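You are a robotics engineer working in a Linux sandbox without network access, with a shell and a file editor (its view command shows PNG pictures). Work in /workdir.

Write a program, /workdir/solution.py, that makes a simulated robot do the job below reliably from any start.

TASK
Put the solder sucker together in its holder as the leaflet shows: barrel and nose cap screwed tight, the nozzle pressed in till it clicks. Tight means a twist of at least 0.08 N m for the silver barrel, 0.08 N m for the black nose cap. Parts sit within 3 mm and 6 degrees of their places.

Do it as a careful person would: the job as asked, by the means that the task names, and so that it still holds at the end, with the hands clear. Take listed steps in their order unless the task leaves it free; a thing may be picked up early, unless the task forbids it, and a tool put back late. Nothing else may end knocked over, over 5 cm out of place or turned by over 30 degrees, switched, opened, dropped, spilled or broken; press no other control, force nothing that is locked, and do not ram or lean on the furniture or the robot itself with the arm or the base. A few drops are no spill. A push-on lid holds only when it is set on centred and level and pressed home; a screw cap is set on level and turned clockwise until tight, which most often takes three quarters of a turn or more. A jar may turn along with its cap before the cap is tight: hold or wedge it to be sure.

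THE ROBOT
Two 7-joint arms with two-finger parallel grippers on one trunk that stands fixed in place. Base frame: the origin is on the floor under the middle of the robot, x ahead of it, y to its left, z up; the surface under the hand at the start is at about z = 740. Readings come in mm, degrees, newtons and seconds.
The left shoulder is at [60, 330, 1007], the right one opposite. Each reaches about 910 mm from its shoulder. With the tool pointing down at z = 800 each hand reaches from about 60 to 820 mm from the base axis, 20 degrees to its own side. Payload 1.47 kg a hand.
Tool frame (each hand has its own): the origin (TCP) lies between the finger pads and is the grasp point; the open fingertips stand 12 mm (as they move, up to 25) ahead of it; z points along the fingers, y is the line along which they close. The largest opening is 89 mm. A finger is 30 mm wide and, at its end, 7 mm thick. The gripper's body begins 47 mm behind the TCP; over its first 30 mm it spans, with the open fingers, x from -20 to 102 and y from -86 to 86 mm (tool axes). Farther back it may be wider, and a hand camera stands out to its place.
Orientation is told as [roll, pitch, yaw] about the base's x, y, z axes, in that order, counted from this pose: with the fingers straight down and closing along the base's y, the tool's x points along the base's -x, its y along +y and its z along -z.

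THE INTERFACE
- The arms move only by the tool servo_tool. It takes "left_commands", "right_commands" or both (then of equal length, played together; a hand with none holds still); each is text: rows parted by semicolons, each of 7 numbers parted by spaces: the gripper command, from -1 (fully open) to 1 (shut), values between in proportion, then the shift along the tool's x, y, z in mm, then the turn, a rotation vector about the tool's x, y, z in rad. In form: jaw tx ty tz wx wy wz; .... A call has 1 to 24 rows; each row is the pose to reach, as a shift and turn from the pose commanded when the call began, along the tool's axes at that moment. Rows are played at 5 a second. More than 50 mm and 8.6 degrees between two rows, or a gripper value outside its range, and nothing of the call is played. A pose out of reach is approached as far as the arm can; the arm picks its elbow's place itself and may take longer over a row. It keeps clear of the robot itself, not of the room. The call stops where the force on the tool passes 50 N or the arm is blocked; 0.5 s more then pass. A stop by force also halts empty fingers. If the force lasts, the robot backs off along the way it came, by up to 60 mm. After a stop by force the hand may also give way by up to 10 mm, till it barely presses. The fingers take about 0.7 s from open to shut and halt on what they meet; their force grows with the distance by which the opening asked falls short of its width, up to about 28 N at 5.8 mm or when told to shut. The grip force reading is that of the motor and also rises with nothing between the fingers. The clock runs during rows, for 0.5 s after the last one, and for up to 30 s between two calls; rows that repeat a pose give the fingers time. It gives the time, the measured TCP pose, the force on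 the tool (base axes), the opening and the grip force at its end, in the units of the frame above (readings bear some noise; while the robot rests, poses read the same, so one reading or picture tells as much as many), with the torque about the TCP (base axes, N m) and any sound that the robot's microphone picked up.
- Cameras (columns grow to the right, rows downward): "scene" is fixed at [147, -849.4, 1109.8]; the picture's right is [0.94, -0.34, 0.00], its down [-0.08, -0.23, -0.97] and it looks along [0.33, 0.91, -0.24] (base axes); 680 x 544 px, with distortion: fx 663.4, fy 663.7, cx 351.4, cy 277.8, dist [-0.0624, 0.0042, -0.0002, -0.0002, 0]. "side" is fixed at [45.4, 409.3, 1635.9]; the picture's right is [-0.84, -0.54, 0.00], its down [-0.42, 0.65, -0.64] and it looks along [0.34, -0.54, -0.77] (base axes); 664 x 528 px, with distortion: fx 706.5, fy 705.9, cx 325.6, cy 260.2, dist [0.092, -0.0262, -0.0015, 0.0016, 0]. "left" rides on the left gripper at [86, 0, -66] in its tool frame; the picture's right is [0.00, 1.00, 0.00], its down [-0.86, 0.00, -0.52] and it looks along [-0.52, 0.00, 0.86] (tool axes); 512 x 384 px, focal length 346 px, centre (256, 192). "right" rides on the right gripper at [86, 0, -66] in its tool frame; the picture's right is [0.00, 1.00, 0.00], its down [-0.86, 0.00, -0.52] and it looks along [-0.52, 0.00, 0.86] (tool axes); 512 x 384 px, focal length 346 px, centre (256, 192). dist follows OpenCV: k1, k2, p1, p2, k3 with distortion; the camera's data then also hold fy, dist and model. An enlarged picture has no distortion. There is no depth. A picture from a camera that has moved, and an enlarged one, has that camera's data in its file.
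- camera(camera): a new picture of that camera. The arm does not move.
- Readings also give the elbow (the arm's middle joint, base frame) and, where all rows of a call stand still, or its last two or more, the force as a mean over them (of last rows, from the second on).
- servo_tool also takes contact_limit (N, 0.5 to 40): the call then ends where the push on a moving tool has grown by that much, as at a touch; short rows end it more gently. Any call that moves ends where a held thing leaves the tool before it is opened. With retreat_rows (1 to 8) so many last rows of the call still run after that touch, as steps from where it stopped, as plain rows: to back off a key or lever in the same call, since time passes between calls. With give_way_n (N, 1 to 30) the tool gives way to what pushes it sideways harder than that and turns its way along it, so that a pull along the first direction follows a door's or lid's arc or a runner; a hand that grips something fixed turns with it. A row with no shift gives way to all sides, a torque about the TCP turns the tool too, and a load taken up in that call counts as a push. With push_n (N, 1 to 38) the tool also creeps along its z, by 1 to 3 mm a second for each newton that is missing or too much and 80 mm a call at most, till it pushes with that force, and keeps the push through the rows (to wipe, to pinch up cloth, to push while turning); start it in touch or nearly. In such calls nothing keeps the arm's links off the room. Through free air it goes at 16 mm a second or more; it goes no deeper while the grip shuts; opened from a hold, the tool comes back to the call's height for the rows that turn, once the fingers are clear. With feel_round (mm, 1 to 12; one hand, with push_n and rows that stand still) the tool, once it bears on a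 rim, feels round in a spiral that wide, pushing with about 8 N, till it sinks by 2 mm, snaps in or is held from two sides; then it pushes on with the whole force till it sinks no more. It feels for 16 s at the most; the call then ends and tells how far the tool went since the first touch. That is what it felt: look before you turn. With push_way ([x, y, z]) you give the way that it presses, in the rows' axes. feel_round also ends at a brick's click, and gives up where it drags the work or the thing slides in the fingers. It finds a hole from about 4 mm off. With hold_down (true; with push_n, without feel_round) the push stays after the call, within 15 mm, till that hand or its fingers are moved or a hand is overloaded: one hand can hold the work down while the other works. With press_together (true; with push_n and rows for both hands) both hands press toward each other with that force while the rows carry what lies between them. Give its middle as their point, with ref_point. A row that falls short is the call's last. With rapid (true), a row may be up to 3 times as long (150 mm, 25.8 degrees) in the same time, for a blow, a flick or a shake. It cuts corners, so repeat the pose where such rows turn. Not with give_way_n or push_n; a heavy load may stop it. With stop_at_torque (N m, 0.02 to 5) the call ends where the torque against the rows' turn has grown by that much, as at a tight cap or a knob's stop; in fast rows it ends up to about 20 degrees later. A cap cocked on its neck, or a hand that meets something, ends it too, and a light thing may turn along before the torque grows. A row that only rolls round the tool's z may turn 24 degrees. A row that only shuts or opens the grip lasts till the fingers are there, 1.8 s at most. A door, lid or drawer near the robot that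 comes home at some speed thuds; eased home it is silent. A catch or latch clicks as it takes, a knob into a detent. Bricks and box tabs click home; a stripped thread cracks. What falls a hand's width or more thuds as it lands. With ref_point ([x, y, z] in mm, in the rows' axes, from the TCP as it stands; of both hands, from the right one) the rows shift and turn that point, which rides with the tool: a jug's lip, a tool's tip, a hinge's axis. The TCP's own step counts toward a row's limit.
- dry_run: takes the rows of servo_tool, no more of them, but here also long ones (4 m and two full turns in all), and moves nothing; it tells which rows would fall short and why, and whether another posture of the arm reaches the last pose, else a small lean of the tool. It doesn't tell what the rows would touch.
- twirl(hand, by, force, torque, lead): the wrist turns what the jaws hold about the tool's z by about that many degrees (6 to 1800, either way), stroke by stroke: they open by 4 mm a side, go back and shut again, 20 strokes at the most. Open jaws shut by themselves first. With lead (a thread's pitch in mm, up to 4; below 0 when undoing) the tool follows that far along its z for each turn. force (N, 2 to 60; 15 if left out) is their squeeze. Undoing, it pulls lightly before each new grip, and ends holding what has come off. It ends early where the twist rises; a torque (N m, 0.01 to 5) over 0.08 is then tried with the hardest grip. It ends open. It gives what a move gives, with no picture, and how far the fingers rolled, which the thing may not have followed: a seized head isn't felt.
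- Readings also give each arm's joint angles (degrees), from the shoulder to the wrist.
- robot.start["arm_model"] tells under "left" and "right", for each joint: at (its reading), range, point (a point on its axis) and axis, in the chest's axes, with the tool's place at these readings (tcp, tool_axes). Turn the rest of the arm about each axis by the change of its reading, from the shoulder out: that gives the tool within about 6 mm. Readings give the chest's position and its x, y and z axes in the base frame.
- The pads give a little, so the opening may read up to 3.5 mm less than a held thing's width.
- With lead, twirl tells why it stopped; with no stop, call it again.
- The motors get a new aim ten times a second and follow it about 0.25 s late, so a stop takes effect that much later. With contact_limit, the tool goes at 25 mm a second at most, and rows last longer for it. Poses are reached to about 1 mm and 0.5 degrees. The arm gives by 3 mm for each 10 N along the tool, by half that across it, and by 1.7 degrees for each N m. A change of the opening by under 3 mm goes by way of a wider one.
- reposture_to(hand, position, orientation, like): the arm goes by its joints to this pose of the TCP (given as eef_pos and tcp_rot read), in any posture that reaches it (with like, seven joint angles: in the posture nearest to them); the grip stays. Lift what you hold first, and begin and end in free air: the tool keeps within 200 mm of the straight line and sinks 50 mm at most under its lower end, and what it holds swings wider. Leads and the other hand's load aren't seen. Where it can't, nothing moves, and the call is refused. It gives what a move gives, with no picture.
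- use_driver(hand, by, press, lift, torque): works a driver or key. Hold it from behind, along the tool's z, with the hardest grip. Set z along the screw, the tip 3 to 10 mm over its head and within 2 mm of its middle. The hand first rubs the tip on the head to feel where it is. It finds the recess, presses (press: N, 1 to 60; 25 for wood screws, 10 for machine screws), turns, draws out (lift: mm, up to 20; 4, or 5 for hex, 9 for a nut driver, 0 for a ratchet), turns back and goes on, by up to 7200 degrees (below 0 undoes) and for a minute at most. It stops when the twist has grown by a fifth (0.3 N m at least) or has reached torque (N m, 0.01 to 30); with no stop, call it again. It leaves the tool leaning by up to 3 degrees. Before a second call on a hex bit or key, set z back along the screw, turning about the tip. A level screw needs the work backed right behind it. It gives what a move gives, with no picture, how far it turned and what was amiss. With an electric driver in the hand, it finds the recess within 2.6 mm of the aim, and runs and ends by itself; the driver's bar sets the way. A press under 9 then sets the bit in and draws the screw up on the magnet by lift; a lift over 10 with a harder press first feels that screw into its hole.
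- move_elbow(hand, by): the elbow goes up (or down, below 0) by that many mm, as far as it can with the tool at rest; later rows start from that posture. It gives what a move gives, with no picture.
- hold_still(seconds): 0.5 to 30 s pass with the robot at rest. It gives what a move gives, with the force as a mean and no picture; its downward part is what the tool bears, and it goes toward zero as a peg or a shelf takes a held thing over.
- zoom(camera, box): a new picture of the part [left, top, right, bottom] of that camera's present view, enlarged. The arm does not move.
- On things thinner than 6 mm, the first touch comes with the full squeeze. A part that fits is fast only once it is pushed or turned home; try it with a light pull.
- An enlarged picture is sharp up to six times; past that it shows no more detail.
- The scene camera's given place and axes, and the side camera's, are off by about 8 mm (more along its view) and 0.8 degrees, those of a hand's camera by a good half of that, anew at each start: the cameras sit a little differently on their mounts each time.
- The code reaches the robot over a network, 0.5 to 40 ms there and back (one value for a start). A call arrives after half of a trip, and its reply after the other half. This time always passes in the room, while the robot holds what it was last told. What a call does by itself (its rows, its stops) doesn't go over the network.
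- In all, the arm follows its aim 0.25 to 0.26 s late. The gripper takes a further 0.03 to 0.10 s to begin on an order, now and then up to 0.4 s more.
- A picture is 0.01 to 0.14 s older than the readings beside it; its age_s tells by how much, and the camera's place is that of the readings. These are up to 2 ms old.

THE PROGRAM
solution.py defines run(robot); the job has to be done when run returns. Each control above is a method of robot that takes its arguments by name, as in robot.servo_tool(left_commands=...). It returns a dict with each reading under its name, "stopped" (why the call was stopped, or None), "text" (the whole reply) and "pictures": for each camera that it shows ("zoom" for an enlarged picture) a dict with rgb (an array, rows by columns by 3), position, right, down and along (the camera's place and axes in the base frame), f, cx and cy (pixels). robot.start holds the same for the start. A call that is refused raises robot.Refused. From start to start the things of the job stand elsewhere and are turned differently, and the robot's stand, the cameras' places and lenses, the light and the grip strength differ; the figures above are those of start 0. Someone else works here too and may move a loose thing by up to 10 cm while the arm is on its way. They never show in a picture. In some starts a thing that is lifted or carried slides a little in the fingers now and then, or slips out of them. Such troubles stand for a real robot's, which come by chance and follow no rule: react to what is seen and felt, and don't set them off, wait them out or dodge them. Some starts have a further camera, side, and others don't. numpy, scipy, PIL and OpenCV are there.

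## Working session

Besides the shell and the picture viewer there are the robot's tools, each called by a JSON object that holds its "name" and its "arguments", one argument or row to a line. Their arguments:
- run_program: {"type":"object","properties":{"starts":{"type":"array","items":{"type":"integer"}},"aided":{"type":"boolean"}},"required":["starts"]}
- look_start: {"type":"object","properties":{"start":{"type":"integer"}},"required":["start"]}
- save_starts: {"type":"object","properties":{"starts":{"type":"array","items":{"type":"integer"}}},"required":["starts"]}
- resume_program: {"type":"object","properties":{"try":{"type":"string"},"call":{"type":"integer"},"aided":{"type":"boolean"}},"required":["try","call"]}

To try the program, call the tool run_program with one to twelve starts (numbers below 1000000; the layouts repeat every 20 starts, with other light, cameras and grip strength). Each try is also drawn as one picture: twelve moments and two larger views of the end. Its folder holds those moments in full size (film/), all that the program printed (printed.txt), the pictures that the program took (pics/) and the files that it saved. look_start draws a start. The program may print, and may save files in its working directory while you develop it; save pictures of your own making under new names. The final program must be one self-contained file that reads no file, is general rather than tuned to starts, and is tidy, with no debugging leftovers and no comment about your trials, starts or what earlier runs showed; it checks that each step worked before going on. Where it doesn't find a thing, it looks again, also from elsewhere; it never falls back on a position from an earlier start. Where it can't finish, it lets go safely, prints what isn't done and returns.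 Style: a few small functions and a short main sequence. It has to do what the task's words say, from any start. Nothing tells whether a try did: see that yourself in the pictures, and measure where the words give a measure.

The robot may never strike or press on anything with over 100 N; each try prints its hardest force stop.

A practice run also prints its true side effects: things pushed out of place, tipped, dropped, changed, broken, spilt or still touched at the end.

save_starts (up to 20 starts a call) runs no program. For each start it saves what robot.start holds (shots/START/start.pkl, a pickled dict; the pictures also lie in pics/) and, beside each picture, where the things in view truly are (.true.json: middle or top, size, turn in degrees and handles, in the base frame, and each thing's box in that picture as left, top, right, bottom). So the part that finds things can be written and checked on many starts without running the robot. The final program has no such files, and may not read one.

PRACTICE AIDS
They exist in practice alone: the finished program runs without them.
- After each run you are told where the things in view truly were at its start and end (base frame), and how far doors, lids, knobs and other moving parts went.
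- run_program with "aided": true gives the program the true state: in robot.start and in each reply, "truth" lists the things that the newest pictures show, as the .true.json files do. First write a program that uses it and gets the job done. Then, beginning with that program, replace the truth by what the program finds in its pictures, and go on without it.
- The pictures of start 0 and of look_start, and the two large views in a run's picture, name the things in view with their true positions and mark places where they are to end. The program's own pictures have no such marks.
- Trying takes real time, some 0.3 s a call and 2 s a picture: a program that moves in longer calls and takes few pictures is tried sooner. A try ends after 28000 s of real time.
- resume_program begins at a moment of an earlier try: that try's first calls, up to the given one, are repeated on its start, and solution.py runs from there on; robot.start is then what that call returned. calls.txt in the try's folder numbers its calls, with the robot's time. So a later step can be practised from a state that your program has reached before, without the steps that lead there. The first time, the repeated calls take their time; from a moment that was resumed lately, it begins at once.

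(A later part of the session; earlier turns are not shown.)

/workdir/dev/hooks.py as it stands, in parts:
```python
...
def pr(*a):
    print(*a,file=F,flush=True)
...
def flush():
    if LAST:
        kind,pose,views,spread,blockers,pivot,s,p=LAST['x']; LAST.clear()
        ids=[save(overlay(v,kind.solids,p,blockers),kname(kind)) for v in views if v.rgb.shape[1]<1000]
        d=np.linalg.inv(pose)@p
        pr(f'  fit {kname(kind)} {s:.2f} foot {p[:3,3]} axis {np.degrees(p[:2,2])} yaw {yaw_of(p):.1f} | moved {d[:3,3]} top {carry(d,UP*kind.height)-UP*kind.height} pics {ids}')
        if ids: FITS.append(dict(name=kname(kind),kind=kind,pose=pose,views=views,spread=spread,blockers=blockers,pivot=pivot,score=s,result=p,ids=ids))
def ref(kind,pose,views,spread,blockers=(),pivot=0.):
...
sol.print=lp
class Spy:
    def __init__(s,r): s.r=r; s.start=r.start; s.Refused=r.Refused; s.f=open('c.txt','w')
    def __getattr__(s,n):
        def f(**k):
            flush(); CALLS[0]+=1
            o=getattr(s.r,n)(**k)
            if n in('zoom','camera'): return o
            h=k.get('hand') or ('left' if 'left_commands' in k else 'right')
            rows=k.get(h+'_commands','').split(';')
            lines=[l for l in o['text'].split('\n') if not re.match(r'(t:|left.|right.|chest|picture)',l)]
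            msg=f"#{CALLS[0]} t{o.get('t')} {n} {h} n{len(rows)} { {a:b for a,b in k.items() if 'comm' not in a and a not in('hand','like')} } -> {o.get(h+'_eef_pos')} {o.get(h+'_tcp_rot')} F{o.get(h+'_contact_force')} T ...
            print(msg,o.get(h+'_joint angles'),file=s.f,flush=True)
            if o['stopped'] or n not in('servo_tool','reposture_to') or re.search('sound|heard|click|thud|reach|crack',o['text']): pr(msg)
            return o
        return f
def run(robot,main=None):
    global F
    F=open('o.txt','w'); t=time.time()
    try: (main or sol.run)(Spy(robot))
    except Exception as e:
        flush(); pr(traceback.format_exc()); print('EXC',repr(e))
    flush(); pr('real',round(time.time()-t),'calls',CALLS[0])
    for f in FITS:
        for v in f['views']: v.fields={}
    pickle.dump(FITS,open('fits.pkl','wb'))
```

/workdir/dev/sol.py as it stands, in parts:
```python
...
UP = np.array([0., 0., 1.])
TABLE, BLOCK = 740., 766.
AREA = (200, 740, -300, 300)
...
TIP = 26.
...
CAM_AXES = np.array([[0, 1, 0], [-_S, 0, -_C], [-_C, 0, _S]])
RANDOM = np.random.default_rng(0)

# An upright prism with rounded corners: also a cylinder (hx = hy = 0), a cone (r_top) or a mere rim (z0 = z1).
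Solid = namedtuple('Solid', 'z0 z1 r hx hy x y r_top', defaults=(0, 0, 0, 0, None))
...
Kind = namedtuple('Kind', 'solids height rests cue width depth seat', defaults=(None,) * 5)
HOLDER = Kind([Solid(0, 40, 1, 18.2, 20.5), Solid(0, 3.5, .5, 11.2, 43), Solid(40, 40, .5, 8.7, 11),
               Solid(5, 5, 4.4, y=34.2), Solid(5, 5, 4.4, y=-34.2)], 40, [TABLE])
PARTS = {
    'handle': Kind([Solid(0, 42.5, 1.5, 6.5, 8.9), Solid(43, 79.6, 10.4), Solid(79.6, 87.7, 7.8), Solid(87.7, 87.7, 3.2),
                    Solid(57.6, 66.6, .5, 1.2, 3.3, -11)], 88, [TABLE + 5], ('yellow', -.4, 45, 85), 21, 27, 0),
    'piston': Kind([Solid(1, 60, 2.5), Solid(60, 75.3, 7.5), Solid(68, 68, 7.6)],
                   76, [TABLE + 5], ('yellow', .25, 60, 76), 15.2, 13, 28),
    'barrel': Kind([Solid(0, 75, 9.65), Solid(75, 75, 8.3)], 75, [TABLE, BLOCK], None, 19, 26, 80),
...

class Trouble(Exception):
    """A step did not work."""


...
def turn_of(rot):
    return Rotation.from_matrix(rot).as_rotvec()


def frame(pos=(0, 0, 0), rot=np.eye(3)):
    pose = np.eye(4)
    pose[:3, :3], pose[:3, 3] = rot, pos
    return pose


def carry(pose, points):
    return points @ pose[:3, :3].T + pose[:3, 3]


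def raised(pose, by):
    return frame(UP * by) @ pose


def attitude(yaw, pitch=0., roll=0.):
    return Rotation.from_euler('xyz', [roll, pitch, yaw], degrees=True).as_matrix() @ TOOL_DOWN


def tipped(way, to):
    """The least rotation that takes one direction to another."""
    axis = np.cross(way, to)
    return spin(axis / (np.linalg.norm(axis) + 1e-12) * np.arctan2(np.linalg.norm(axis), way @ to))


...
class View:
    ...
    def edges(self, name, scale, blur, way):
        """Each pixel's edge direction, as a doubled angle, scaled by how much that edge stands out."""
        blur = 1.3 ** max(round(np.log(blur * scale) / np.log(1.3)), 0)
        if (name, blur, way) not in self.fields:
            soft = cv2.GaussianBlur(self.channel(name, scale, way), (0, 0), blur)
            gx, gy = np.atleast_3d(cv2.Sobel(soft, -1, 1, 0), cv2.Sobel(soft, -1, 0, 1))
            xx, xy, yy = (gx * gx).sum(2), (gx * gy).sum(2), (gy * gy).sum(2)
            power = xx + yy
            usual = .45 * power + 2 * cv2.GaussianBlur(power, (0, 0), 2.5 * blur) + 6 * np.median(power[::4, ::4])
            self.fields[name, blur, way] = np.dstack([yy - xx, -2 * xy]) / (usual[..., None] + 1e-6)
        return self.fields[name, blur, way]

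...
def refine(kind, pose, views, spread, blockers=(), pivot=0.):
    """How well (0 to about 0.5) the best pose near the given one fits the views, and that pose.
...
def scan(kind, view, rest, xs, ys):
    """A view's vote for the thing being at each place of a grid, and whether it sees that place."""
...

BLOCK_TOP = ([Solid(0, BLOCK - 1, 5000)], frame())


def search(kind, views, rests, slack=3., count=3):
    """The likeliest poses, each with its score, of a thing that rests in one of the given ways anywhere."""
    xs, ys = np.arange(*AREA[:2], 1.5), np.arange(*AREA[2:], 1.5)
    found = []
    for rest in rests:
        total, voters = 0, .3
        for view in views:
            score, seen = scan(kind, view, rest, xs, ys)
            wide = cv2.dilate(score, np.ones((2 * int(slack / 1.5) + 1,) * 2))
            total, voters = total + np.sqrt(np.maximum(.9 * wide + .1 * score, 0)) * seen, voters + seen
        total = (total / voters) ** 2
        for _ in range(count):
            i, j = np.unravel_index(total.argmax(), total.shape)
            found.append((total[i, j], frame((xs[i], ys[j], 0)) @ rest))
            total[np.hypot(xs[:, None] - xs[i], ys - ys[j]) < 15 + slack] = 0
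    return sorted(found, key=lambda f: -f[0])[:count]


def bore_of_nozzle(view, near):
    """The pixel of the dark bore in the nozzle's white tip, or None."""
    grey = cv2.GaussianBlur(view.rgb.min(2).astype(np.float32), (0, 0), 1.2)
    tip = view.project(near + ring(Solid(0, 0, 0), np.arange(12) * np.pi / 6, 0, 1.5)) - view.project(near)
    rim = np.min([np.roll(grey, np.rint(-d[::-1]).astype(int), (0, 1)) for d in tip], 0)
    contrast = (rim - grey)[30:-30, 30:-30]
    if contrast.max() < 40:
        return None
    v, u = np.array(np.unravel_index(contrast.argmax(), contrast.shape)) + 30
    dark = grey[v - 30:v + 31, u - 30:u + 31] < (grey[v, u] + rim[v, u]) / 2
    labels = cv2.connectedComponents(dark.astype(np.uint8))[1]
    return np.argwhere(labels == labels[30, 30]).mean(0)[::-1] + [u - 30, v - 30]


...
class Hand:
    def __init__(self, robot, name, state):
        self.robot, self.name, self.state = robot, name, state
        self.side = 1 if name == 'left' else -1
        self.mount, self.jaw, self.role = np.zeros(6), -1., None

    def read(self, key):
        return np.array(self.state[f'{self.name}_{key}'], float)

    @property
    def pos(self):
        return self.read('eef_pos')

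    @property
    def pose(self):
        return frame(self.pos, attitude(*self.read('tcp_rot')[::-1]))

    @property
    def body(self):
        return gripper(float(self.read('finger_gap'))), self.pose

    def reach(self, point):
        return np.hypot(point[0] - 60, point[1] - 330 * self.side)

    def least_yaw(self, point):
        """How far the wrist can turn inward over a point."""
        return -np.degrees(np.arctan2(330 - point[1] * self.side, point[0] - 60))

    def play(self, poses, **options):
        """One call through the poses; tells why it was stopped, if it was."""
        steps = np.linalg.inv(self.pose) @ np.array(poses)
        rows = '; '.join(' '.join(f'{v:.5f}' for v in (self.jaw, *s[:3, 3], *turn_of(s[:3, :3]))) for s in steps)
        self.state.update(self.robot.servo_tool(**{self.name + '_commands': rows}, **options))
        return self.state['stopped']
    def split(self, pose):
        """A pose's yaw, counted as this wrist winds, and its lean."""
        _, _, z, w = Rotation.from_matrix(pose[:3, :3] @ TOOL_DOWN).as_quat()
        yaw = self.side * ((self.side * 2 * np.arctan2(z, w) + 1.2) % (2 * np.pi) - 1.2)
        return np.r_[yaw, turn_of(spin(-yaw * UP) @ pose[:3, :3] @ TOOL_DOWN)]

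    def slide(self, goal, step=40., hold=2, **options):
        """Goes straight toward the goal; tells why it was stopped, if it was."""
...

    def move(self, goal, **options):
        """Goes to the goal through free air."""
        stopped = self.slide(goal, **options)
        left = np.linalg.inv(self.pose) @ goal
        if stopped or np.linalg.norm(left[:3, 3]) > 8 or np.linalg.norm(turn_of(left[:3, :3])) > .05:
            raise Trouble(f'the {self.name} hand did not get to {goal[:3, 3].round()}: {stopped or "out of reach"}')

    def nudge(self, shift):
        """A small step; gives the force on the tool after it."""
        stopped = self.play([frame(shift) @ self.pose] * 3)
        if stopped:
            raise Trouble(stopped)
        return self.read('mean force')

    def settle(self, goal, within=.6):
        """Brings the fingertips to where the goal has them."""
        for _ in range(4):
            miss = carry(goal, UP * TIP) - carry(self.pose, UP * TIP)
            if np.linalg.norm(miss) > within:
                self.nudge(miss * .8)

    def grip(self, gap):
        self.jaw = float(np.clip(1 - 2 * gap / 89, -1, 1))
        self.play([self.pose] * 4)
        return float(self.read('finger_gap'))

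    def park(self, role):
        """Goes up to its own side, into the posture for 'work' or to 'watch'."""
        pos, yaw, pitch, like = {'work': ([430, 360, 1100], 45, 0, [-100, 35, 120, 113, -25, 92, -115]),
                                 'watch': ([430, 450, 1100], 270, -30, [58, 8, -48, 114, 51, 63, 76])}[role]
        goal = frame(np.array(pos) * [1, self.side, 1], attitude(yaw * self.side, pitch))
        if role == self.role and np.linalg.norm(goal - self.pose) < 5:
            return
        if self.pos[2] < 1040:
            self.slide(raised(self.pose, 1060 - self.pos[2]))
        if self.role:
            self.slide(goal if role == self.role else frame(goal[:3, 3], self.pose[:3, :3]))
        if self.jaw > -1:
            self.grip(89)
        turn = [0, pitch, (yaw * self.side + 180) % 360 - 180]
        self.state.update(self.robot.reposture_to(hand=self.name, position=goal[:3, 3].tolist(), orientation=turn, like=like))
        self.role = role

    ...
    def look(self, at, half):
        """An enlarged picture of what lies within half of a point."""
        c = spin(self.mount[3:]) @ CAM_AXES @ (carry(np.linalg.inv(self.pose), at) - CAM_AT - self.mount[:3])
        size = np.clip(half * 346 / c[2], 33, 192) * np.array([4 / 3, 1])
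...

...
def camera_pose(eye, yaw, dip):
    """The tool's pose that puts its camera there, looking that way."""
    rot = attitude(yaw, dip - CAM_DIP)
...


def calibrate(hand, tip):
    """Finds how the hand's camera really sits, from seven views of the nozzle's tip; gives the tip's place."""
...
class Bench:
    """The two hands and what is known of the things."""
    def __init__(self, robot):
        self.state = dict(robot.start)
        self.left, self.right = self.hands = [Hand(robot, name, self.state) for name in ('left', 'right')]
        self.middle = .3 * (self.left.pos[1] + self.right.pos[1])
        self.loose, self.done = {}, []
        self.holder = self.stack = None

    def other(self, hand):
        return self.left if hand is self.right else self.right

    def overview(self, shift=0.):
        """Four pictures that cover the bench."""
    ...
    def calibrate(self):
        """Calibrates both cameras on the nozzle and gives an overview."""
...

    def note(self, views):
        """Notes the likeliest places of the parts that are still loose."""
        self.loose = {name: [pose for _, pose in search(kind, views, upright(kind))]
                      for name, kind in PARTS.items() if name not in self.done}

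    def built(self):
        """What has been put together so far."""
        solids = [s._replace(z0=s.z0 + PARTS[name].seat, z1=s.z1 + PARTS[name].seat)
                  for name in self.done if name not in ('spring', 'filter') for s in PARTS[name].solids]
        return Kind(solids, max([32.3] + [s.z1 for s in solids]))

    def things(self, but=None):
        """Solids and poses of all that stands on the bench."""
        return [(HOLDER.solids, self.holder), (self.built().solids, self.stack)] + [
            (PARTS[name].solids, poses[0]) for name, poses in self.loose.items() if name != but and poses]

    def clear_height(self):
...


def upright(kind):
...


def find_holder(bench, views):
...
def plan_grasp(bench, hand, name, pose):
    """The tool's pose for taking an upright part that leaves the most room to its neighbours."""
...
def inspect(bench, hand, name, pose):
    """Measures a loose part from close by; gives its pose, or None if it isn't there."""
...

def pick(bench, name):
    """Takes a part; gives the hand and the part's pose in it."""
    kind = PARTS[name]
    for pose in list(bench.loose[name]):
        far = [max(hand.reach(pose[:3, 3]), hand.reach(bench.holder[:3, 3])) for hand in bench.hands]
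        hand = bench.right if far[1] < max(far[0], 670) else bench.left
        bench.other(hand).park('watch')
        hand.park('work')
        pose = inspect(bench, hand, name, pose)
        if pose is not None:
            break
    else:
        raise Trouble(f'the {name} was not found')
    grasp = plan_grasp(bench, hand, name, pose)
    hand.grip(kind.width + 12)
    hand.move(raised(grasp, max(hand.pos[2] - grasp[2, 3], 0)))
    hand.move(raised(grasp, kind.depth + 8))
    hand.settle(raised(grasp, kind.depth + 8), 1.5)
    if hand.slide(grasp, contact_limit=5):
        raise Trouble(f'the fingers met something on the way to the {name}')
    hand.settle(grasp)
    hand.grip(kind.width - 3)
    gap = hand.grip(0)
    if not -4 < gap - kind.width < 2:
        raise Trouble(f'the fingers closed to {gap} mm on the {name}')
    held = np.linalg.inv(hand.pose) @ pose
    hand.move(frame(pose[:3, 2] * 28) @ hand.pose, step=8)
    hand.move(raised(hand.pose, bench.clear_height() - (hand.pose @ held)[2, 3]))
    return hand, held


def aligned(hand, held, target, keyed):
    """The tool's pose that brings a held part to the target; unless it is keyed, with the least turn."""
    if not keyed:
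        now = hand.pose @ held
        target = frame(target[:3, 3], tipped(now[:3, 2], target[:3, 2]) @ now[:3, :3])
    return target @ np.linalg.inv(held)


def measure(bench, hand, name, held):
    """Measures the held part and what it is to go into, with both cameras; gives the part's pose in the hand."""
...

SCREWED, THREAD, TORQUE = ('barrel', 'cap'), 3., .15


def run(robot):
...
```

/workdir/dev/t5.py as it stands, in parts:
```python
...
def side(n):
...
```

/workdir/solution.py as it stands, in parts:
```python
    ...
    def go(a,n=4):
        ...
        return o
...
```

```bash
cd /workdir/dev; cp sol.py sol_v1.py; python - <<'E'
s=open('sol.py').read()
def rep(a,b,n=1):
    global s
    assert s.count(a)>=1,a
    s=s.replace(a,b)
def between(a,b,new):
    global s
    i=s.index(a); j=s.index(b,i) if b else len(s)
    s=s[:i]+new+s[j:]
rep("RANDOM = np.random.default_rng(0)\n","SCREWED, THREAD, TORQUE = ('barrel', 'cap'), 3., .15\nRANDOM = np.random.default_rng(0)\n")
rep("BLOCK_TOP = ([Solid(0, BLOCK - 1, 5000)], frame())\n\n\n","")
rep("\n\nclass Trouble","BLOCK_TOP = ([Solid(0, BLOCK - 1, 5000)], np.eye(4))\n\n\nclass Trouble")
between("def search(","def bore_of_nozzle",'''def search(kind, views, rests, slack=3., count=4):
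    """The likeliest poses, each with its score, of a thing that rests in one of the given ways anywhere."""
    xs, ys = np.arange(*AREA[:2], 1.5), np.arange(*AREA[2:], 1.5)
    votes, voters = np.zeros((2, len(rests), len(xs), len(ys)), np.float32)
    for view in views:
        for k, rest in enumerate(rests):
            score, seen = scan(kind, view, rest, xs, ys)
            wide = cv2.dilate(score, np.ones((2 * int(slack / 1.5) + 1,) * 2))
            votes[k] += np.sqrt(np.maximum(.9 * wide + .1 * score, 0)) * seen
            voters[k] += seen
        view.fields.clear()
    scores, found = (votes / (voters + .3)) ** 2, []
    for _ in range(count):
        k, i, j = np.unravel_index(scores.argmax(), scores.shape)
        found.append((scores[k, i, j], frame((xs[i], ys[j], 0)) @ rests[k]))
        scores[k, np.hypot(xs[:, None] - xs[i], ys - ys[j]) < 15 + slack] = 0
    return found


''')
rep("""            gx, gy = np.atleast_3d(cv2.Sobel(soft, -1, 1, 0), cv2.Sobel(soft, -1, 0, 1))
            xx, xy, yy = (gx * gx).sum(2), (gx * gy).sum(2), (gy * gy).sum(2)
""","""            xx = xy = yy = 0
            for layer in cv2.split(soft):
                gx, gy = cv2.Sobel(layer, -1, 1, 0), cv2.Sobel(layer, -1, 0, 1)
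                xx, xy, yy = xx + gx * gx, xy + gx * gy, yy + gy * gy
""")
between("    def move(self, goal, **options):","    def nudge",'''    def move(self, goal, **options):
        """Goes to the goal through free air."""
        for _ in range(3):
            stopped = self.slide(goal, **options)
            left = np.linalg.inv(self.pose) @ goal
            if stopped:
                break
            if np.linalg.norm(left[:3, 3]) < 4 and np.linalg.norm(turn_of(left[:3, :3])) < .05:
                return
        raise Trouble(f'the {self.name} hand did not get to {goal[:3, 3].round()}: {stopped or "out of reach"}')

''')
rep("self.mount, self.jaw, self.role = np.zeros(6), -1., None","self.mount, self.jaw, self.role = np.zeros(6), -1., None\n        self.held = self.taken_from = None")
rep("""    def reach(self, point):""","""    @property
    def load(self):
        return self.pose @ self.held

    def holds(self, kind):
        return self.jaw > .9 and -4 < self.read('finger_gap') - kind.width < 2

    def reach(self, point):""")
rep("""    def park(self, role):""","""    def release(self, kind):
        \"\"\"Takes the push off the part, opens and lifts the fingers clear of it.\"\"\"
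        for _ in range(6):
            push = self.nudge(np.zeros(3))[2]
            if push < 2:
                break
            self.nudge(UP * push / 3.3)
        self.grip(kind.width + 12)
        self.held = None
        self.move(raised(self.pose, 45), step=15)

    def park(self, role):""")
rep("self.holder = self.stack = None\n","self.holder = self.stack = None\n        self.worker = self.right\n")
rep("""    def other(self, hand):
        return self.left if hand is self.right else self.right
""","""    @property
    def watcher(self):
        return self.left if self.worker is self.right else self.right

    def choose(self, point):
        \"\"\"Gets a hand ready to work at a point and at the holder, and the other one to watch.\"\"\"
        far = [max(hand.reach(point), hand.reach(self.holder[:3, 3])) for hand in self.hands]
        self.worker = self.right if far[1] < max(far[0], 670) else self.left
        self.watcher.park('watch')
        self.worker.park('work')
        return self.worker

    def watch(self, point, dip):
        \"\"\"Has the other hand's camera look at a point from its side.\"\"\"
        way = np.array([0, self.watcher.side * np.cos(np.radians(dip)), np.sin(np.radians(dip))])
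        self.watcher.move(camera_pose(point + 270 * way, 270 * self.watcher.side, dip))
""")
between("    def note(self, views):","    def built",'''    def note(self, views):
        """Notes the likeliest places of the parts that are still loose, taking the plainest finds first."""
        finds = [(score, name, pose) for name, kind in PARTS.items() if name not in self.done
                 for score, pose in search(kind, views, upright(kind))]
        self.loose, taken = {name: [] for name in PARTS if name not in self.done}, [self.holder]
        doubtful = []
        for _, name, pose in sorted(finds, key=lambda find: -find[0]):
            if self.loose[name] or any(np.linalg.norm((pose - other)[:2, 3]) < 18 for other in taken):
                doubtful.append((name, pose))
            else:
                self.loose[name].append(pose)
                taken.append(pose)
        for name, pose in doubtful:
            self.loose[name].append(pose)

''')
between("def pick(",None,'''def pick(bench, name):
    """Takes a part and lifts it over all the others."""
    kind = PARTS[name]
    for pose in bench.loose[name]:
        hand = bench.choose(pose[:3, 3])
        pose = inspect(bench, hand, name, pose)
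        if pose is not None:
            break
    else:
        raise Trouble(f'the {name} was not found')
    grasp = plan_grasp(bench, hand, name, pose)
    hand.grip(kind.width + 12)
    hand.move(raised(grasp, max(hand.pos[2] - grasp[2, 3], 0)))
    hand.move(raised(grasp, kind.depth + 8), contact_limit=5)
    hand.settle(raised(grasp, kind.depth + 8), 1.5)
    hand.move(grasp, contact_limit=5)
    hand.settle(grasp)
    hand.grip(kind.width - 3)
    gap = hand.grip(0)
    if not hand.holds(kind):
        raise Trouble(f'the fingers closed to {gap} mm on the {name}')
    hand.held, hand.taken_from = np.linalg.inv(hand.pose) @ pose, hand.pose
    hand.move(frame(pose[:3, 2] * 28) @ hand.pose, step=8)
    hand.move(raised(hand.pose, bench.clear_height() - hand.load[2, 3]))


def put_back(bench, name):
    """Lets go of a part where it was taken from."""
    hand, kind = bench.worker, PARTS[name]
    if hand.held is not None and hand.holds(kind):
        hand.slide(raised(hand.pose, max(bench.clear_height() - hand.load[2, 3], 0)))
        hand.slide(raised(hand.taken_from, hand.pos[2] - hand.taken_from[2, 3]))
        hand.slide(raised(hand.taken_from, 28), contact_limit=3)
        hand.settle(raised(hand.taken_from, 28), .4)
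        hand.slide(hand.taken_from, contact_limit=3)
    if hand.jaw > .9:
        hand.release(kind)


def aligned(hand, target, keyed):
    """The tool's pose that brings the held part to the target; unless it is keyed, with the least turn."""
    if not keyed:
        target = frame(target[:3, 3], tipped(hand.load[:3, 2], target[:3, 2]) @ hand.load[:3, :3])
    return target @ np.linalg.inv(hand.held)


def measure(bench, name):
    """Measures the held part and what it is to go into, with both cameras."""
    hand, kind, built = bench.worker, PARTS[name], bench.built()
    views = [h.look(carry(hand.load, UP * kind.height / 2), kind.height * .5 + 14) for h in bench.hands]
    score, part = max((refine(kind, hand.load, views, spread, [hand.body], kind.height - kind.depth / 2)
                       for spread in ((1.5, 1.5, 1.5, 1, 1, 2), (2, 2, 4, 4, 4, 2))), key=lambda fit: fit[0])
    if score < .12 or not hand.holds(kind):
        raise Trouble(f'the {name} is not in the fingers')
    hand.held = np.linalg.inv(hand.pose) @ part
    if bench.done:
        views = [h.look(carry(bench.stack, UP * (built.height - 35)), 50) for h in bench.hands]
        blockers = [hand.body, (kind.solids, part), (HOLDER.solids, bench.holder)]
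        _, bench.stack = refine(built, bench.stack, views, (.7, .7, 1, .8, .8, 1), blockers, 40)


def lower(hand, axis, mouth, deepest, snaps):
    """Feels the held part down an axis, through a mouth at that height; tells whether it went in (and snapped)."""
    aims = [np.zeros(2)] * 3 + [r * np.array([np.cos(a), np.sin(a)]) for r in (.6, 1.2) for a in np.arange(5) * 2.5 + r]
    force, firm = np.zeros(3), 22 if snaps else 6
    for step in range(150):
        *aside, height = (np.linalg.inv(axis) @ hand.load)[:3, 3]
        miss, inside = aims[0] - aside, height < mouth - 2.2
        print('dbg', np.round(aside, 1), round(height - mouth, 1), force.round(1))
        if 'heard: snap' in hand.state['text'] if snaps else inside and (height < deepest + .6 or force[2] > firm):
            return True
        if force[2] > firm:
            aims, down = aims[1:], -force[2] / 3 - 1.5
        elif inside or height > mouth + 3:
            down = min(np.clip(abs(height - mouth) / 2, 2, 4), height - deepest + .3)
        else:
            down = 0 if height > mouth + .5 and np.linalg.norm(miss) > .5 and step % 4 else 1.5
        if not aims or height < deepest:
            break
        force = hand.nudge(axis[:3, :3] @ np.r_[.7 * miss + .1 * force[:2], -down]) @ axis[:3, :3]
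    return False


def insert(bench, name):
    """Carries the held part to the holder, sets it in and lets go."""
    hand, kind, keyed, mouth = bench.worker, PARTS[name], name == 'handle', bench.built().height
    pitch = np.degrees(np.arcsin(hand.load[:3, 2] @ hand.pose[:3, 0]))
    hand.move(frame([*bench.stack[:2, 3], hand.pos[2]], attitude(0, pitch)))
    for _ in range(3):
        hand.move(aligned(hand, bench.stack @ frame(UP * (mouth + 16)), keyed))
        bench.watch(carry(bench.stack, UP * (mouth + 10)), 22 if mouth < 120 else 6)
        measure(bench, name)
        hand.move(aligned(hand, bench.stack @ frame(UP * (mouth + 8)), keyed))
        fingertips = carry(np.linalg.inv(hand.held), UP * TIP)[2]
        deepest = max(kind.seat - (5 if name == 'nozzle' else 1), mouth + 1 - fingertips)
        if lower(hand, bench.stack, mouth, deepest, name == 'nozzle'):
            return hand.release(kind)
        hand.move(raised(hand.pose, 10))
    raise Trouble(f'the {name} does not go in')


def screw(bench, name):
    """Takes a new hold on the sucker's axis and turns the part till it is tight."""
    hand, kind = bench.worker, PARTS[name]
    bench.watcher.park('watch')
    rot = tipped(UP, bench.stack[:3, 2]) @ attitude(0)
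    hold = frame(carry(bench.stack, UP * (kind.seat + THREAD + kind.height - kind.depth + TIP)), rot)
    hand.grip(kind.width + 10)
    hand.move(raised(hold, 40))
    hand.move(hold, contact_limit=5)
    hand.settle(hold, .4)
    for _ in range(3):
        hand.state.update(hand.robot.twirl(hand=hand.name, by=1260, force=20, torque=TORQUE, lead=1))
        if 'rose to the torque' in hand.state['text']:
            return hand.release(kind)
    hand.release(kind)
    raise Trouble(f'the {name} does not get tight')


def above_seat(bench, name):
    """Looks how far the part stands above its seat in the sucker; infinite if it isn't there."""
    hand, kind = bench.worker, PARTS[name]
    place, cameras, blockers = bench.stack @ frame(UP * kind.seat), bench.hands, bench.things(name)
    top = carry(place, UP * kind.height)
    if name in ('spring', 'filter'):
        kind, blockers = Kind([Solid(kind.height, kind.height, kind.width / 2)], kind.height), []
    if name == 'spring':
        cameras = [hand]
        hand.move(camera_pose(top + UP * 170, 90 * hand.side, 90))
    else:
        hand.move(frame(top + UP * 60, attitude(0)))
        bench.watch(top, 26)
    views = [h.look(top - UP * 15, 35) for h in cameras]
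    score, pose = refine(kind, place, views, (.7, .7, 2, 1, 1, 2), [hand.body] + blockers, kind.height)
    return (pose - place)[2, 3] if score > .2 else np.inf


def put_in(bench, name):
    """Gets a part into its place; after a mishap it looks over the bench anew and tries again."""
    height = np.inf
    for _ in range(5):
        try:
            if height > 10:
                pick(bench, name)
                insert(bench, name)
            if name in SCREWED:
                screw(bench, name)
            height = above_seat(bench, name)
            if height < 2 or name == 'spring' and height < 10:
                bench.done.append(name)
                del bench.loose[name]
                return
            raise Trouble(f'the {name} does not sit in its place')
        except Trouble as trouble:
            print(f'Trying again: {trouble}')
            put_back(bench, name)
            bench.note(bench.overview())
    raise Trouble(f'the {name} could not be put in')


def run(robot):
    bench = Bench(robot)
    try:
        views = bench.calibrate()
        find_holder(bench, views)
        bench.note(views)
        for name in PARTS:
            put_in(bench, name)
    except (Trouble, robot.Refused) as trouble:
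        print(f'Not put in: {", ".join(name for name in PARTS if name not in bench.done)}; {trouble}')
    for hand in bench.hands:
        hand.park(hand.role)
''')
open('sol.py','w').write(s)
h=open('hooks.py').read()
h=h.replace("class Spy:","""_note=sol.Bench.note; OV=[0]
def note(b,views):
    _note(b,views); OV[0]+=1; pickle.dump((views,b.holder,list(b.done)),open(f'ov{OV[0]}.pkl','wb'))
    pr('  loose',{n:p[0][:3,3].round().astype(int).tolist() for n,p in b.loose.items() if p})
sol.Bench.note=note
class Spy:""")
h=h.replace("if ids: FITS.append(","for v in views: v.fields.clear()\n        if ids: FITS.append(")
h=h.replace("'calls',CALLS[0])","'calls',CALLS[0],'rss',__import__('resource').getrusage(0).ru_maxrss//1000)")
open('hooks.py','w').write(h)
E
cat > t9.py <<'E'
import resource,time,t6,sol
from sol import *
for s in t6.S:
    L,T=t6.load(s); V=[l['view'] for l in L[:4]]; del L
    b=Bench.__new__(Bench); b.done=[]; t=time.time()
    b.holder=search(HOLDER,V,upright(HOLDER))[0][1]; b.note(V)
    print(s,{n:[i for i,p in enumerate(ps) if np.linalg.norm(p[:2,3]-T[n][:2])<7 ] for n,ps in b.loose.items()},round(time.time()-t),resource.getrusage(0).ru_maxrss//1000,flush=True)
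E
python t9.py
```

```text
20 {'handle': [0], 'piston': [0], 'barrel': [0], 'spring': [0], 'filter': [0], 'cap': [0], 'nozzle': [0]} 29 242
21 {'handle': [0], 'piston': [0], 'barrel': [0], 'spring': [0, 1], 'filter': [0], 'cap': [0, 1], 'nozzle': [0]} 28 244
25 {'handle': [0], 'piston': [0], 'barrel': [0], 'spring': [0, 1], 'filter': [0, 2], 'cap': [0], 'nozzle': [0]} 29 253
29 {'handle': [0], 'piston': [0], 'barrel': [0, 2], 'spring': [0, 1], 'filter': [0], 'cap': [0], 'nozzle': [0]} 30 253
30 {'handle': [0], 'piston': [0], 'barrel': [0], 'spring': [0, 1], 'filter': [0, 1], 'cap': [0, 2], 'nozzle': [0]} 27 259
31 {'handle': [0], 'piston': [0], 'barrel': [0, 3], 'spring': [0, 1], 'filter': [0], 'cap': [0, 1], 'nozzle': [0]} 27 259
32 {'handle': [0], 'piston': [0], 'barrel': [0], 'spring': [0, 1], 'filter': [0], 'cap': [0, 1], 'nozzle': [0]} 28 259
35 {'handle': [0], 'piston': [0], 'barrel': [0], 'spring': [0, 1], 'filter': [0], 'cap': [0, 1], 'nozzle': [0]} 24 259
36 {'handle': [0], 'piston': [0], 'barrel': [0], 'spring': [0], 'filter': [0], 'cap': [0], 'nozzle': [0]} 27 259
37 {'handle': [0], 'piston': [0], 'barrel': [0], 'spring': [0, 1], 'filter': [0], 'cap': [0, 1], 'nozzle': [0]} 30 259
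38 {'handle': [0], 'piston': [0], 'barrel': [0], 'spring': [0, 1], 'filter': [0], 'cap': [0, 1], 'nozzle': [0]} 36 259
39 {'handle': [0], 'piston': [0], 'barrel': [0, 3], 'spring': [0], 'filter': [0, 1], 'cap': [0, 1], 'nozzle': [0]} 28 259
```

{"name": "run_program", "arguments": {
  "starts": [42,46,47,50,52,55,56,57]
}}

```text
start 42: the program ran to its end; ended at 75 s after 56 calls; force stops 0; side effects: none; picture: runs/018_start42/film.png
truly, at the start (base frame, mm): blue sucker handle middle [544.0, 71.0, 789.0], turned -89.0 degrees; brass piston middle [543.0, 161.0, 783.0], turned -89.0 degrees; steel spring middle [284.0, -37.0, 760.0], turned -157.0 degrees; yellow filter middle [429.0, 162.0, 771.0], turned -89.0 degrees; silver barrel middle [554.0, -55.0, 777.0], turned -115.0 degrees; black nose cap middle [474.0, 97.0, 774.0], turned -3.0 degrees; white nozzle middle [431.0, 66.0, 774.0], turned -89.0 degrees; yellow taped transformer middle [375.0, -340.0, 754.0], turned -84.0 degrees; silver heat sink middle [495.0, -340.0, 750.0], turned -95.0 degrees; sucker parts block middle [488.0, 116.0, 753.0], turned -89.0 degrees; brown flat box left side middle [451.0, -426.0, 741.0], turned to 0.0 degrees (shut 90.0, open 0.0); brown flat box left front ear middle [357.0, -426.0, 741.0], turned to -0.0 degrees (shut 90.0, open 0.0); brown flat box left back ear middle [543.0, -426.0, 741.0], turned to 0.0 degrees (shut 90.0, open 0.0); leaflet middle [809.0, -62.0, 873.0], turned -92.0 degrees; brown flat box left lid wing middle [633.0, -436.0, 741.0], turned to 0.0 degrees (shut 90.0, open 0.0)
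truly, at the end (base frame, mm): blue sucker handle middle [544.0, 71.0, 789.0], turned -89.0 degrees; brass piston middle [543.0, 161.0, 783.0], turned -89.0 degrees; steel spring middle [284.0, -37.0, 760.0], turned -157.0 degrees; yellow filter middle [429.0, 162.0, 771.0], turned -89.0 degrees; silver barrel middle [554.0, -55.0, 777.0], turned -115.0 degrees; black nose cap middle [474.0, 97.0, 774.0], turned -3.0 degrees; white nozzle middle [431.0, 66.0, 774.0], turned -89.0 degrees; yellow taped transformer middle [375.0, -340.0, 754.0], turned -84.0 degrees; silver heat sink middle [495.0, -340.0, 750.0], turned -95.0 degrees; sucker parts block middle [488.0, 116.0, 753.0], turned -89.0 degrees; brown flat box left side middle [451.0, -426.0, 741.0], turned to 0.0 degrees (shut 90.0, open 0.0); brown flat box left front ear middle [357.0, -426.0, 741.0], turned to -0.0 degrees (shut 90.0, open 0.0); brown flat box left back ear middle [543.0, -426.0, 741.0], turned to 0.0 degrees (shut 90.0, open 0.0); leaflet middle [809.0, -62.0, 873.0], turned -92.0 degrees; brown flat box left lid wing middle [633.0, -436.0, 741.0], turned to 0.0 degrees (shut 90.0, open 0.0)
truly, parts that move: brown flat box left side turns from 90 (shut) to 0 (open) degrees: 0 at the start, 0 to 0 on the way, 0 at the end; brown flat box left front ear turns from 90 (shut) to 0 (open) degrees: -0 at the start, -0 to -0 on the way, -0 at the end; brown flat box left back ear turns from 90 (shut) to 0 (open) degrees: 0 at the start, 0 to 0 on the way, 0 at the end; brown flat box left lid wing turns from 90 (shut) to 0 (open) degrees: 0 at the start, 0 to 0 on the way, 0 at the end
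, 0.01] [-0.6, -0.3, -0.1] 0.3 []
-1.5 13.5 [0.03, -0.01, -0.04] [0.5, -0.8, 0.6] 0.3 []
-1.5 15.0 [0.02, -0.02, -0.02] [0.6, 0.1, -0.2] 0.3 []
-1.5 16.5 [0.01, -0.02, -0.05] [0.4, -0.4, -0.2] 0.3 []
-1.5 18.0 [-0.01, 0.0, 0.02] [0.3, 0.5, -0.2] 0.3 []
-1.5 19.5 [0.01, -0.02, -0.07] [-0.7, -1.2, -0.8] 0.3 []
-1.5 20.8 [0.0, -0.01, 0.01] [-0.3, 0.3, 1.0] 0.3 []
1.5 19.6 [-0.03, 0.03, 0.02] [-0.4, 0.2, -0.7] 0.3 []
1.5 18.0 [0.02, 0.0, -0.02] [0.0, -0.2, 0.2] 0.3 []
1.5 16.5 [0.01, -0.02, -0.02] [0.3, 0.4, 0.5] 0.3 []
1.5 15.0 [0.01, -0.01, -0.01] [0.8, -0.1, 0.8] 0.3 []
1.5 13.5 [0.0, 0.02, -0.02] [0.4, 0.0, 0.8] 0.3 []
1.5 12.1 [0.01, 0.0, -0.01] [-0.4, 0.0, -0.4] 0.3 []
1.5 10.6 [-0.01, -0.01, -0.03] [0.2, 0.5, -0.5] 0.3 []
1.5 9.1 [-0.05, -0.01, 0.01] [-0.6, 0.2, -0.1] 0.3 []
1.5 7.4 [0.02, -0.02, 0.01] [-0.2, -0.1, 0.3] 0.3 []
1.5 6.2 [-0.01, 0.02, -0.02] [-0.3, -0.8, 0.6] 0.3 []
1.5 4.4 [0.0, -0.01, 0.0] [0.2, -0.3, 1.2] 0.3 []
1.5 3.0 [-0.01, 0.0, 0.01] [-0.1, -0.8, -0.5] 0.3 []
1.5 1.5 [0.02, 0.0, 0.0] [-0.2, -0.4, -0.2] 0.3 []
1.5 0.2 [-0.01, 0.01, -0.01] [-0.4, -1.5, 0.2] 0.3 []
1.5 -1.3 [0.01, -0.01, 0.01] [0.1, -0.2, 0.0] 0.3 []
1.5 -2.8 [-0.02, 0.0, -0.02] [-0.2, -0.4, -0.2] 0.3 []
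1.5 -4.6 [0.02, -0.01, 0.0] [0.8, -0.7, 0.8] 0.3 []
1.5 -5.8 [0.03, -0.02, -0.03] [-0.4, 0.7, -0.7] 0.3 []
1.5 -7.5 [0.01, 0.01, -0.01] [-0.2, -0.1, 0.5] 0.3 []
1.5 -9.0 [0.01, -0.03, -0.01] [0.4, 0.1, -0.8] 0.3 []
1.5 -10.3 [0.03, -0.02, 0.02] [0.2, 0.1, 0.7] 0.3 []
1.5 -11.8 [-0.02, -0.01, -0.04] [-0.3, 0.2, 0.7] 0.3 []
1.5 -13.3 [0.02, 0.02, 0.0] [0.2, -0.5, -0.7] 0.3 []
1.5 -15.1 [0.03, 0.02, 0.0] [0.2, 0.3, 1.1] 0.3 []
1.5 -16.6 [0.03, 0.0, 0.0] [0.3, 0.6, 0.6] 0.3 []
1.5 -17.8 [-0.01, 0.0, -0.03] [0.0, -0.1, 0.6] 0.3 []
1.5 -19.6 [0.01, 0.0, 0.0] [0.9, 0.7, 0.0] 0.3 []
1.5 -20.9 [-0.02, 0.01, 0.02] [1.0, -0.4, -0.8] 0.3 []
1.5 -22.4 [-0.05, 0.02, -0.01] [1.0, 0.3, 0.5] 0.3 []
1.5 -23.8 [0.02, -0.01, -0.01] [0.3, -0.6, 0.3] 0.3 []
1.5 -25.6 [0.01, 0.0, -0.03] [0.1, -1.0, 0.1] 0.3 []
1.5 -27.1 [-0.01, 0.01, -0.02] [0.1, -0.6, -0.4] 0.3 []
1.5 -28.2 [-0.01, 0.01, 0.01] [-1.1, -0.8, 0.3] 0.3 []
1.5 -30.1 [0.0, 0.03, 0.0] [-0.7, -1.1, 0.1] 0.3 []
1.5 -31.4 [-0.02, -0.02, -0.04] [0.2, -1.2, -0.1] 0.3 []
1.5 -32.9 [-0.01, -0.02, 0.01] [0.0, -0.3, 0.1] 0.3 []
1.5 -34.3 [-0.02, -0.01, -0.02] [0.5, -0.5, -0.6] 0.3 []
1.5 -35.8 [0.01, 0.01, 0.0] [-0.1, 0.2, 0.2] 0.3 []
1.5 -37.6 [0.0, -0.01, 0.01] [0.8, 0.2, 0.9] 0.3 []
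1.5 -38.9 [0.0, 0.02, -0.03] [0.0, 0.8, -0.2] 0.3 []

start 46: the program ran to its end; ended at 76 s after 56 calls; force stops 0; side effects: none; picture: runs/018_start46/film.png
truly, at the start (base frame, mm): blue sucker handle middle [550.0, 69.0, 789.0], turned -87.0 degrees; brass piston middle [546.0, 160.0, 783.0], turned -87.0 degrees; steel spring middle [304.0, -14.0, 760.0], turned 129.0 degrees; yellow filter middle [503.0, 170.0, 771.0], turned -75.0 degrees; silver barrel middle [645.0, -95.0, 777.0], turned -87.0 degrees; black nose cap middle [472.0, 91.0, 774.0], turned -13.0 degrees; white nozzle middle [438.0, 61.0, 774.0], turned -87.0 degrees; sucker parts block middle [493.0, 112.0, 753.0], turned -87.0 degrees; silver heat sink middle [495.0, -340.0, 750.0], turned -95.0 degrees; yellow taped transformer middle [375.0, -340.0, 754.0], turned -84.0 degrees; brown flat box left side middle [451.0, -426.0, 741.0], turned to 0.0 degrees (shut 90.0, open 0.0); brown flat box left back ear middle [543.0, -426.0, 741.0], turned to 0.0 degrees (shut 90.0, open 0.0); brown flat box left lid wing middle [633.0, -436.0, 741.0], turned to 0.0 degrees (shut 90.0, open 0.0); brown flat box middle [452.0, -540.0, 741.0], turned -90.0 degrees; brown flat box back wall middle [543.0, -540.0, 741.0], turned to -0.0 degrees (shut 90.0, open 0.0); brown flat box front wall middle [360.0, -540.0, 741.0], turned to -0.0 degrees (shut 90.0, open 0.0)
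truly, at the end (base frame, mm): blue sucker handle middle [550.0, 69.0, 789.0], turned -87.0 degrees; brass piston middle [546.0, 160.0, 783.0], turned -87.0 degrees; steel spring middle [304.0, -14.0, 760.0], turned 129.0 degrees; yellow filter middle [503.0, 170.0, 771.0], turned -75.0 degrees; silver barrel middle [645.0, -95.0, 777.0], turned -87.0 degrees; black nose cap middle [472.0, 91.0, 774.0], turned -13.0 degrees; white nozzle middle [438.0, 61.0, 774.0], turned -87.0 degrees; sucker parts block middle [493.0, 112.0, 753.0], turned -87.0 degrees; silver heat sink middle [495.0, -340.0, 750.0], turned -95.0 degrees; yellow taped transformer middle [375.0, -340.0, 754.0], turned -84.0 degrees; brown flat box left side middle [451.0, -426.0, 741.0], turned to 0.0 degrees (shut 90.0, open 0.0); brown flat box left back ear middle [543.0, -426.0, 741.0], turned to 0.0 degrees (shut 90.0, open 0.0); brown flat box left lid wing middle [633.0, -436.0, 741.0], turned to 0.0 degrees (shut 90.0, open 0.0); brown flat box middle [452.0, -540.0, 741.0], turned -90.0 degrees; brown flat box back wall middle [543.0, -540.0, 741.0], turned to -0.0 degrees (shut 90.0, open 0.0); brown flat box front wall middle [360.0, -540.0, 741.0], turned to -0.0 degrees (shut 90.0, open 0.0)
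truly, parts that move: brown flat box left side turns from 90 (shut) to 0 (open) degrees: 0 at the start, 0 to 0 on the way, 0 at the end; brown flat box left back ear turns from 90 (shut) to 0 (open) degrees: 0 at the start, 0 to 0 on the way, 0 at the end; brown flat box left lid wing turns from 90 (shut) to 0 (open) degrees: 0 at the start, 0 to 0 on the way, 0 at the end; brown flat box back wall turns from 90 (shut) to 0 (open) degrees: -0 at the start, -0 to -0 on the way, -0 at the end; brown flat box front wall turns from 90 (shut) to 0 (open) degrees: -0 at the start, -0 to -0 on the way, -0 at the end
 12.0 [0.0, -0.03, 0.01] [-0.2, -0.5, -0.6] 0.2 []
-1.5 13.5 [-0.01, 0.0, -0.01] [-0.2, 0.8, -0.8] 0.2 []
-1.5 15.0 [0.03, 0.01, 0.03] [-0.6, -0.2, 0.0] 0.2 []
-1.5 16.3 [-0.01, 0.0, 0.02] [0.2, -0.6, -0.6] 0.2 []
-1.5 18.2 [0.03, 0.03, 0.0] [0.6, 0.3, 0.2] 0.2 []
-1.5 19.4 [0.0, 0.04, 0.02] [0.5, 0.4, -0.7] 0.2 []
-1.5 20.9 [0.01, 0.0, 0.02] [0.0, 0.6, 0.0] 0.2 []
1.5 19.6 [-0.02, 0.03, -0.04] [-0.6, 0.1, -0.6] 0.2 []
1.5 18.1 [0.03, 0.01, -0.01] [0.1, 0.2, 0.5] 0.2 []
1.5 16.6 [0.0, 0.02, -0.02] [-1.0, -0.5, -1.2] 0.2 []
1.5 15.2 [-0.01, 0.01, 0.02] [0.0, -0.1, 0.3] 0.2 []
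1.5 13.7 [-0.03, 0.0, -0.04] [0.2, 0.6, 0.5] 0.2 []
1.5 12.2 [0.01, 0.0, -0.01] [-0.3, -0.1, 0.5] 0.2 []
1.5 10.4 [0.0, 0.01, 0.0] [0.4, -0.1, -0.1] 0.2 []
1.5 9.1 [-0.03, -0.05, 0.02] [-0.2, -0.3, 0.3] 0.2 []
1.5 7.6 [-0.01, -0.01, -0.02] [0.7, -0.1, 0.1] 0.2 []
1.5 6.1 [0.0, 0.02, 0.02] [0.2, 0.6, 0.2] 0.2 []
1.5 4.7 [-0.04, -0.02, -0.02] [-0.2, 0.1, 0.6] 0.2 []
1.5 2.9 [-0.02, 0.0, 0.03] [-0.4, -0.4, 0.0] 0.2 []
1.5 1.4 [-0.01, -0.01, 0.03] [0.4, 0.0, 0.7] 0.2 []
1.5 -0.1 [0.01, 0.02, 0.02] [0.8, 0.1, 1.1] 0.2 []
1.5 -1.4 [0.01, 0.03, 0.01] [0.7, 0.4, -0.3] 0.2 []
1.5 -2.9 [0.01, -0.01, 0.02] [-0.4, 0.1, 0.2] 0.2 []
1.5 -4.4 [0.02, 0.02, 0.0] [0.3, 0.8, -0.1] 0.2 []
1.5 -5.8 [0.02, 0.0, -0.03] [0.7, 0.0, -0.4] 0.2 []
1.5 -7.3 [-0.02, -0.05, -0.01] [-0.5, -0.4, -0.3] 0.2 []
1.5 -9.1 [-0.02, 0.0, -0.01] [1.1, 0.0, -0.8] 0.2 []
1.5 -10.5 [0.0, 0.01, -0.02] [-0.2, 0.4, 0.1] 0.2 []
1.5 -11.8 [-0.03, 0.03, 0.01] [-0.3, -0.1, 0.4] 0.2 []
1.5 -13.6 [0.01, 0.01, 0.0] [-0.1, -0.7, -0.1] 0.2 []
1.5 -14.9 [0.0, 0.01, 0.0] [-0.1, -0.5, 0.3] 0.2 []
1.5 -16.2 [0.02, 0.01, 0.01] [0.5, 0.0, -0.1] 0.2 []
1.5 -17.7 [-0.03, -0.03, 0.02] [-0.3, -0.1, 0.4] 0.2 []
1.5 -19.6 [0.02, -0.01, 0.0] [0.5, 0.8, -0.7] 0.2 []
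1.5 -20.9 [-0.03, 0.02, 0.04] [0.0, 0.8, 1.1] 0.2 []
1.5 -22.2 [0.01, -0.02, 0.0] [-0.7, 0.2, 0.3] 0.2 []
1.5 -24.1 [-0.02, -0.02, 0.0] [-0.8, 0.9, 0.2] 0.2 []
1.5 -25.4 [0.03, -0.03, 0.03] [0.6, -1.0, 1.1] 0.2 []
1.5 -26.7 [0.0, 0.01, 0.01] [-0.7, -0.3, -0.2] 0.2 []
1.5 -28.2 [-0.01, -0.03, -0.04] [-0.7, -0.3, 0.3] 0.2 []
1.5 -30.0 [0.01, 0.0, -0.01] [0.2, 0.0, -0.4] 0.2 []
1.5 -31.5 [-0.02, 0.03, 0.02] [-0.4, -0.4, -0.1] 0.2 []
1.5 -32.8 [0.0, 0.0, -0.02] [0.5, 0.4, -0.5] 0.2 []
1.5 -34.5 [-0.02, 0.0, -0.01] [0.1, -1.2, 0.0] 0.2 []
1.5 -35.8 [0.02, 0.01, 0.03] [-0.5, 0.8, 0.2] 0.2 []
1.5 -37.5 [-0.01, -0.01, 0.02] [0.7, 0.5, 0.3] 0.2 []
1.5 -38.8 [0.02, -0.01, -0.01] [-0.7, 0.2, 0.5] 0.2 []

start 47: the program ran to its end; ended at 76 s after 56 calls; force stops 0; side effects: none; picture: runs/018_start47/film.png
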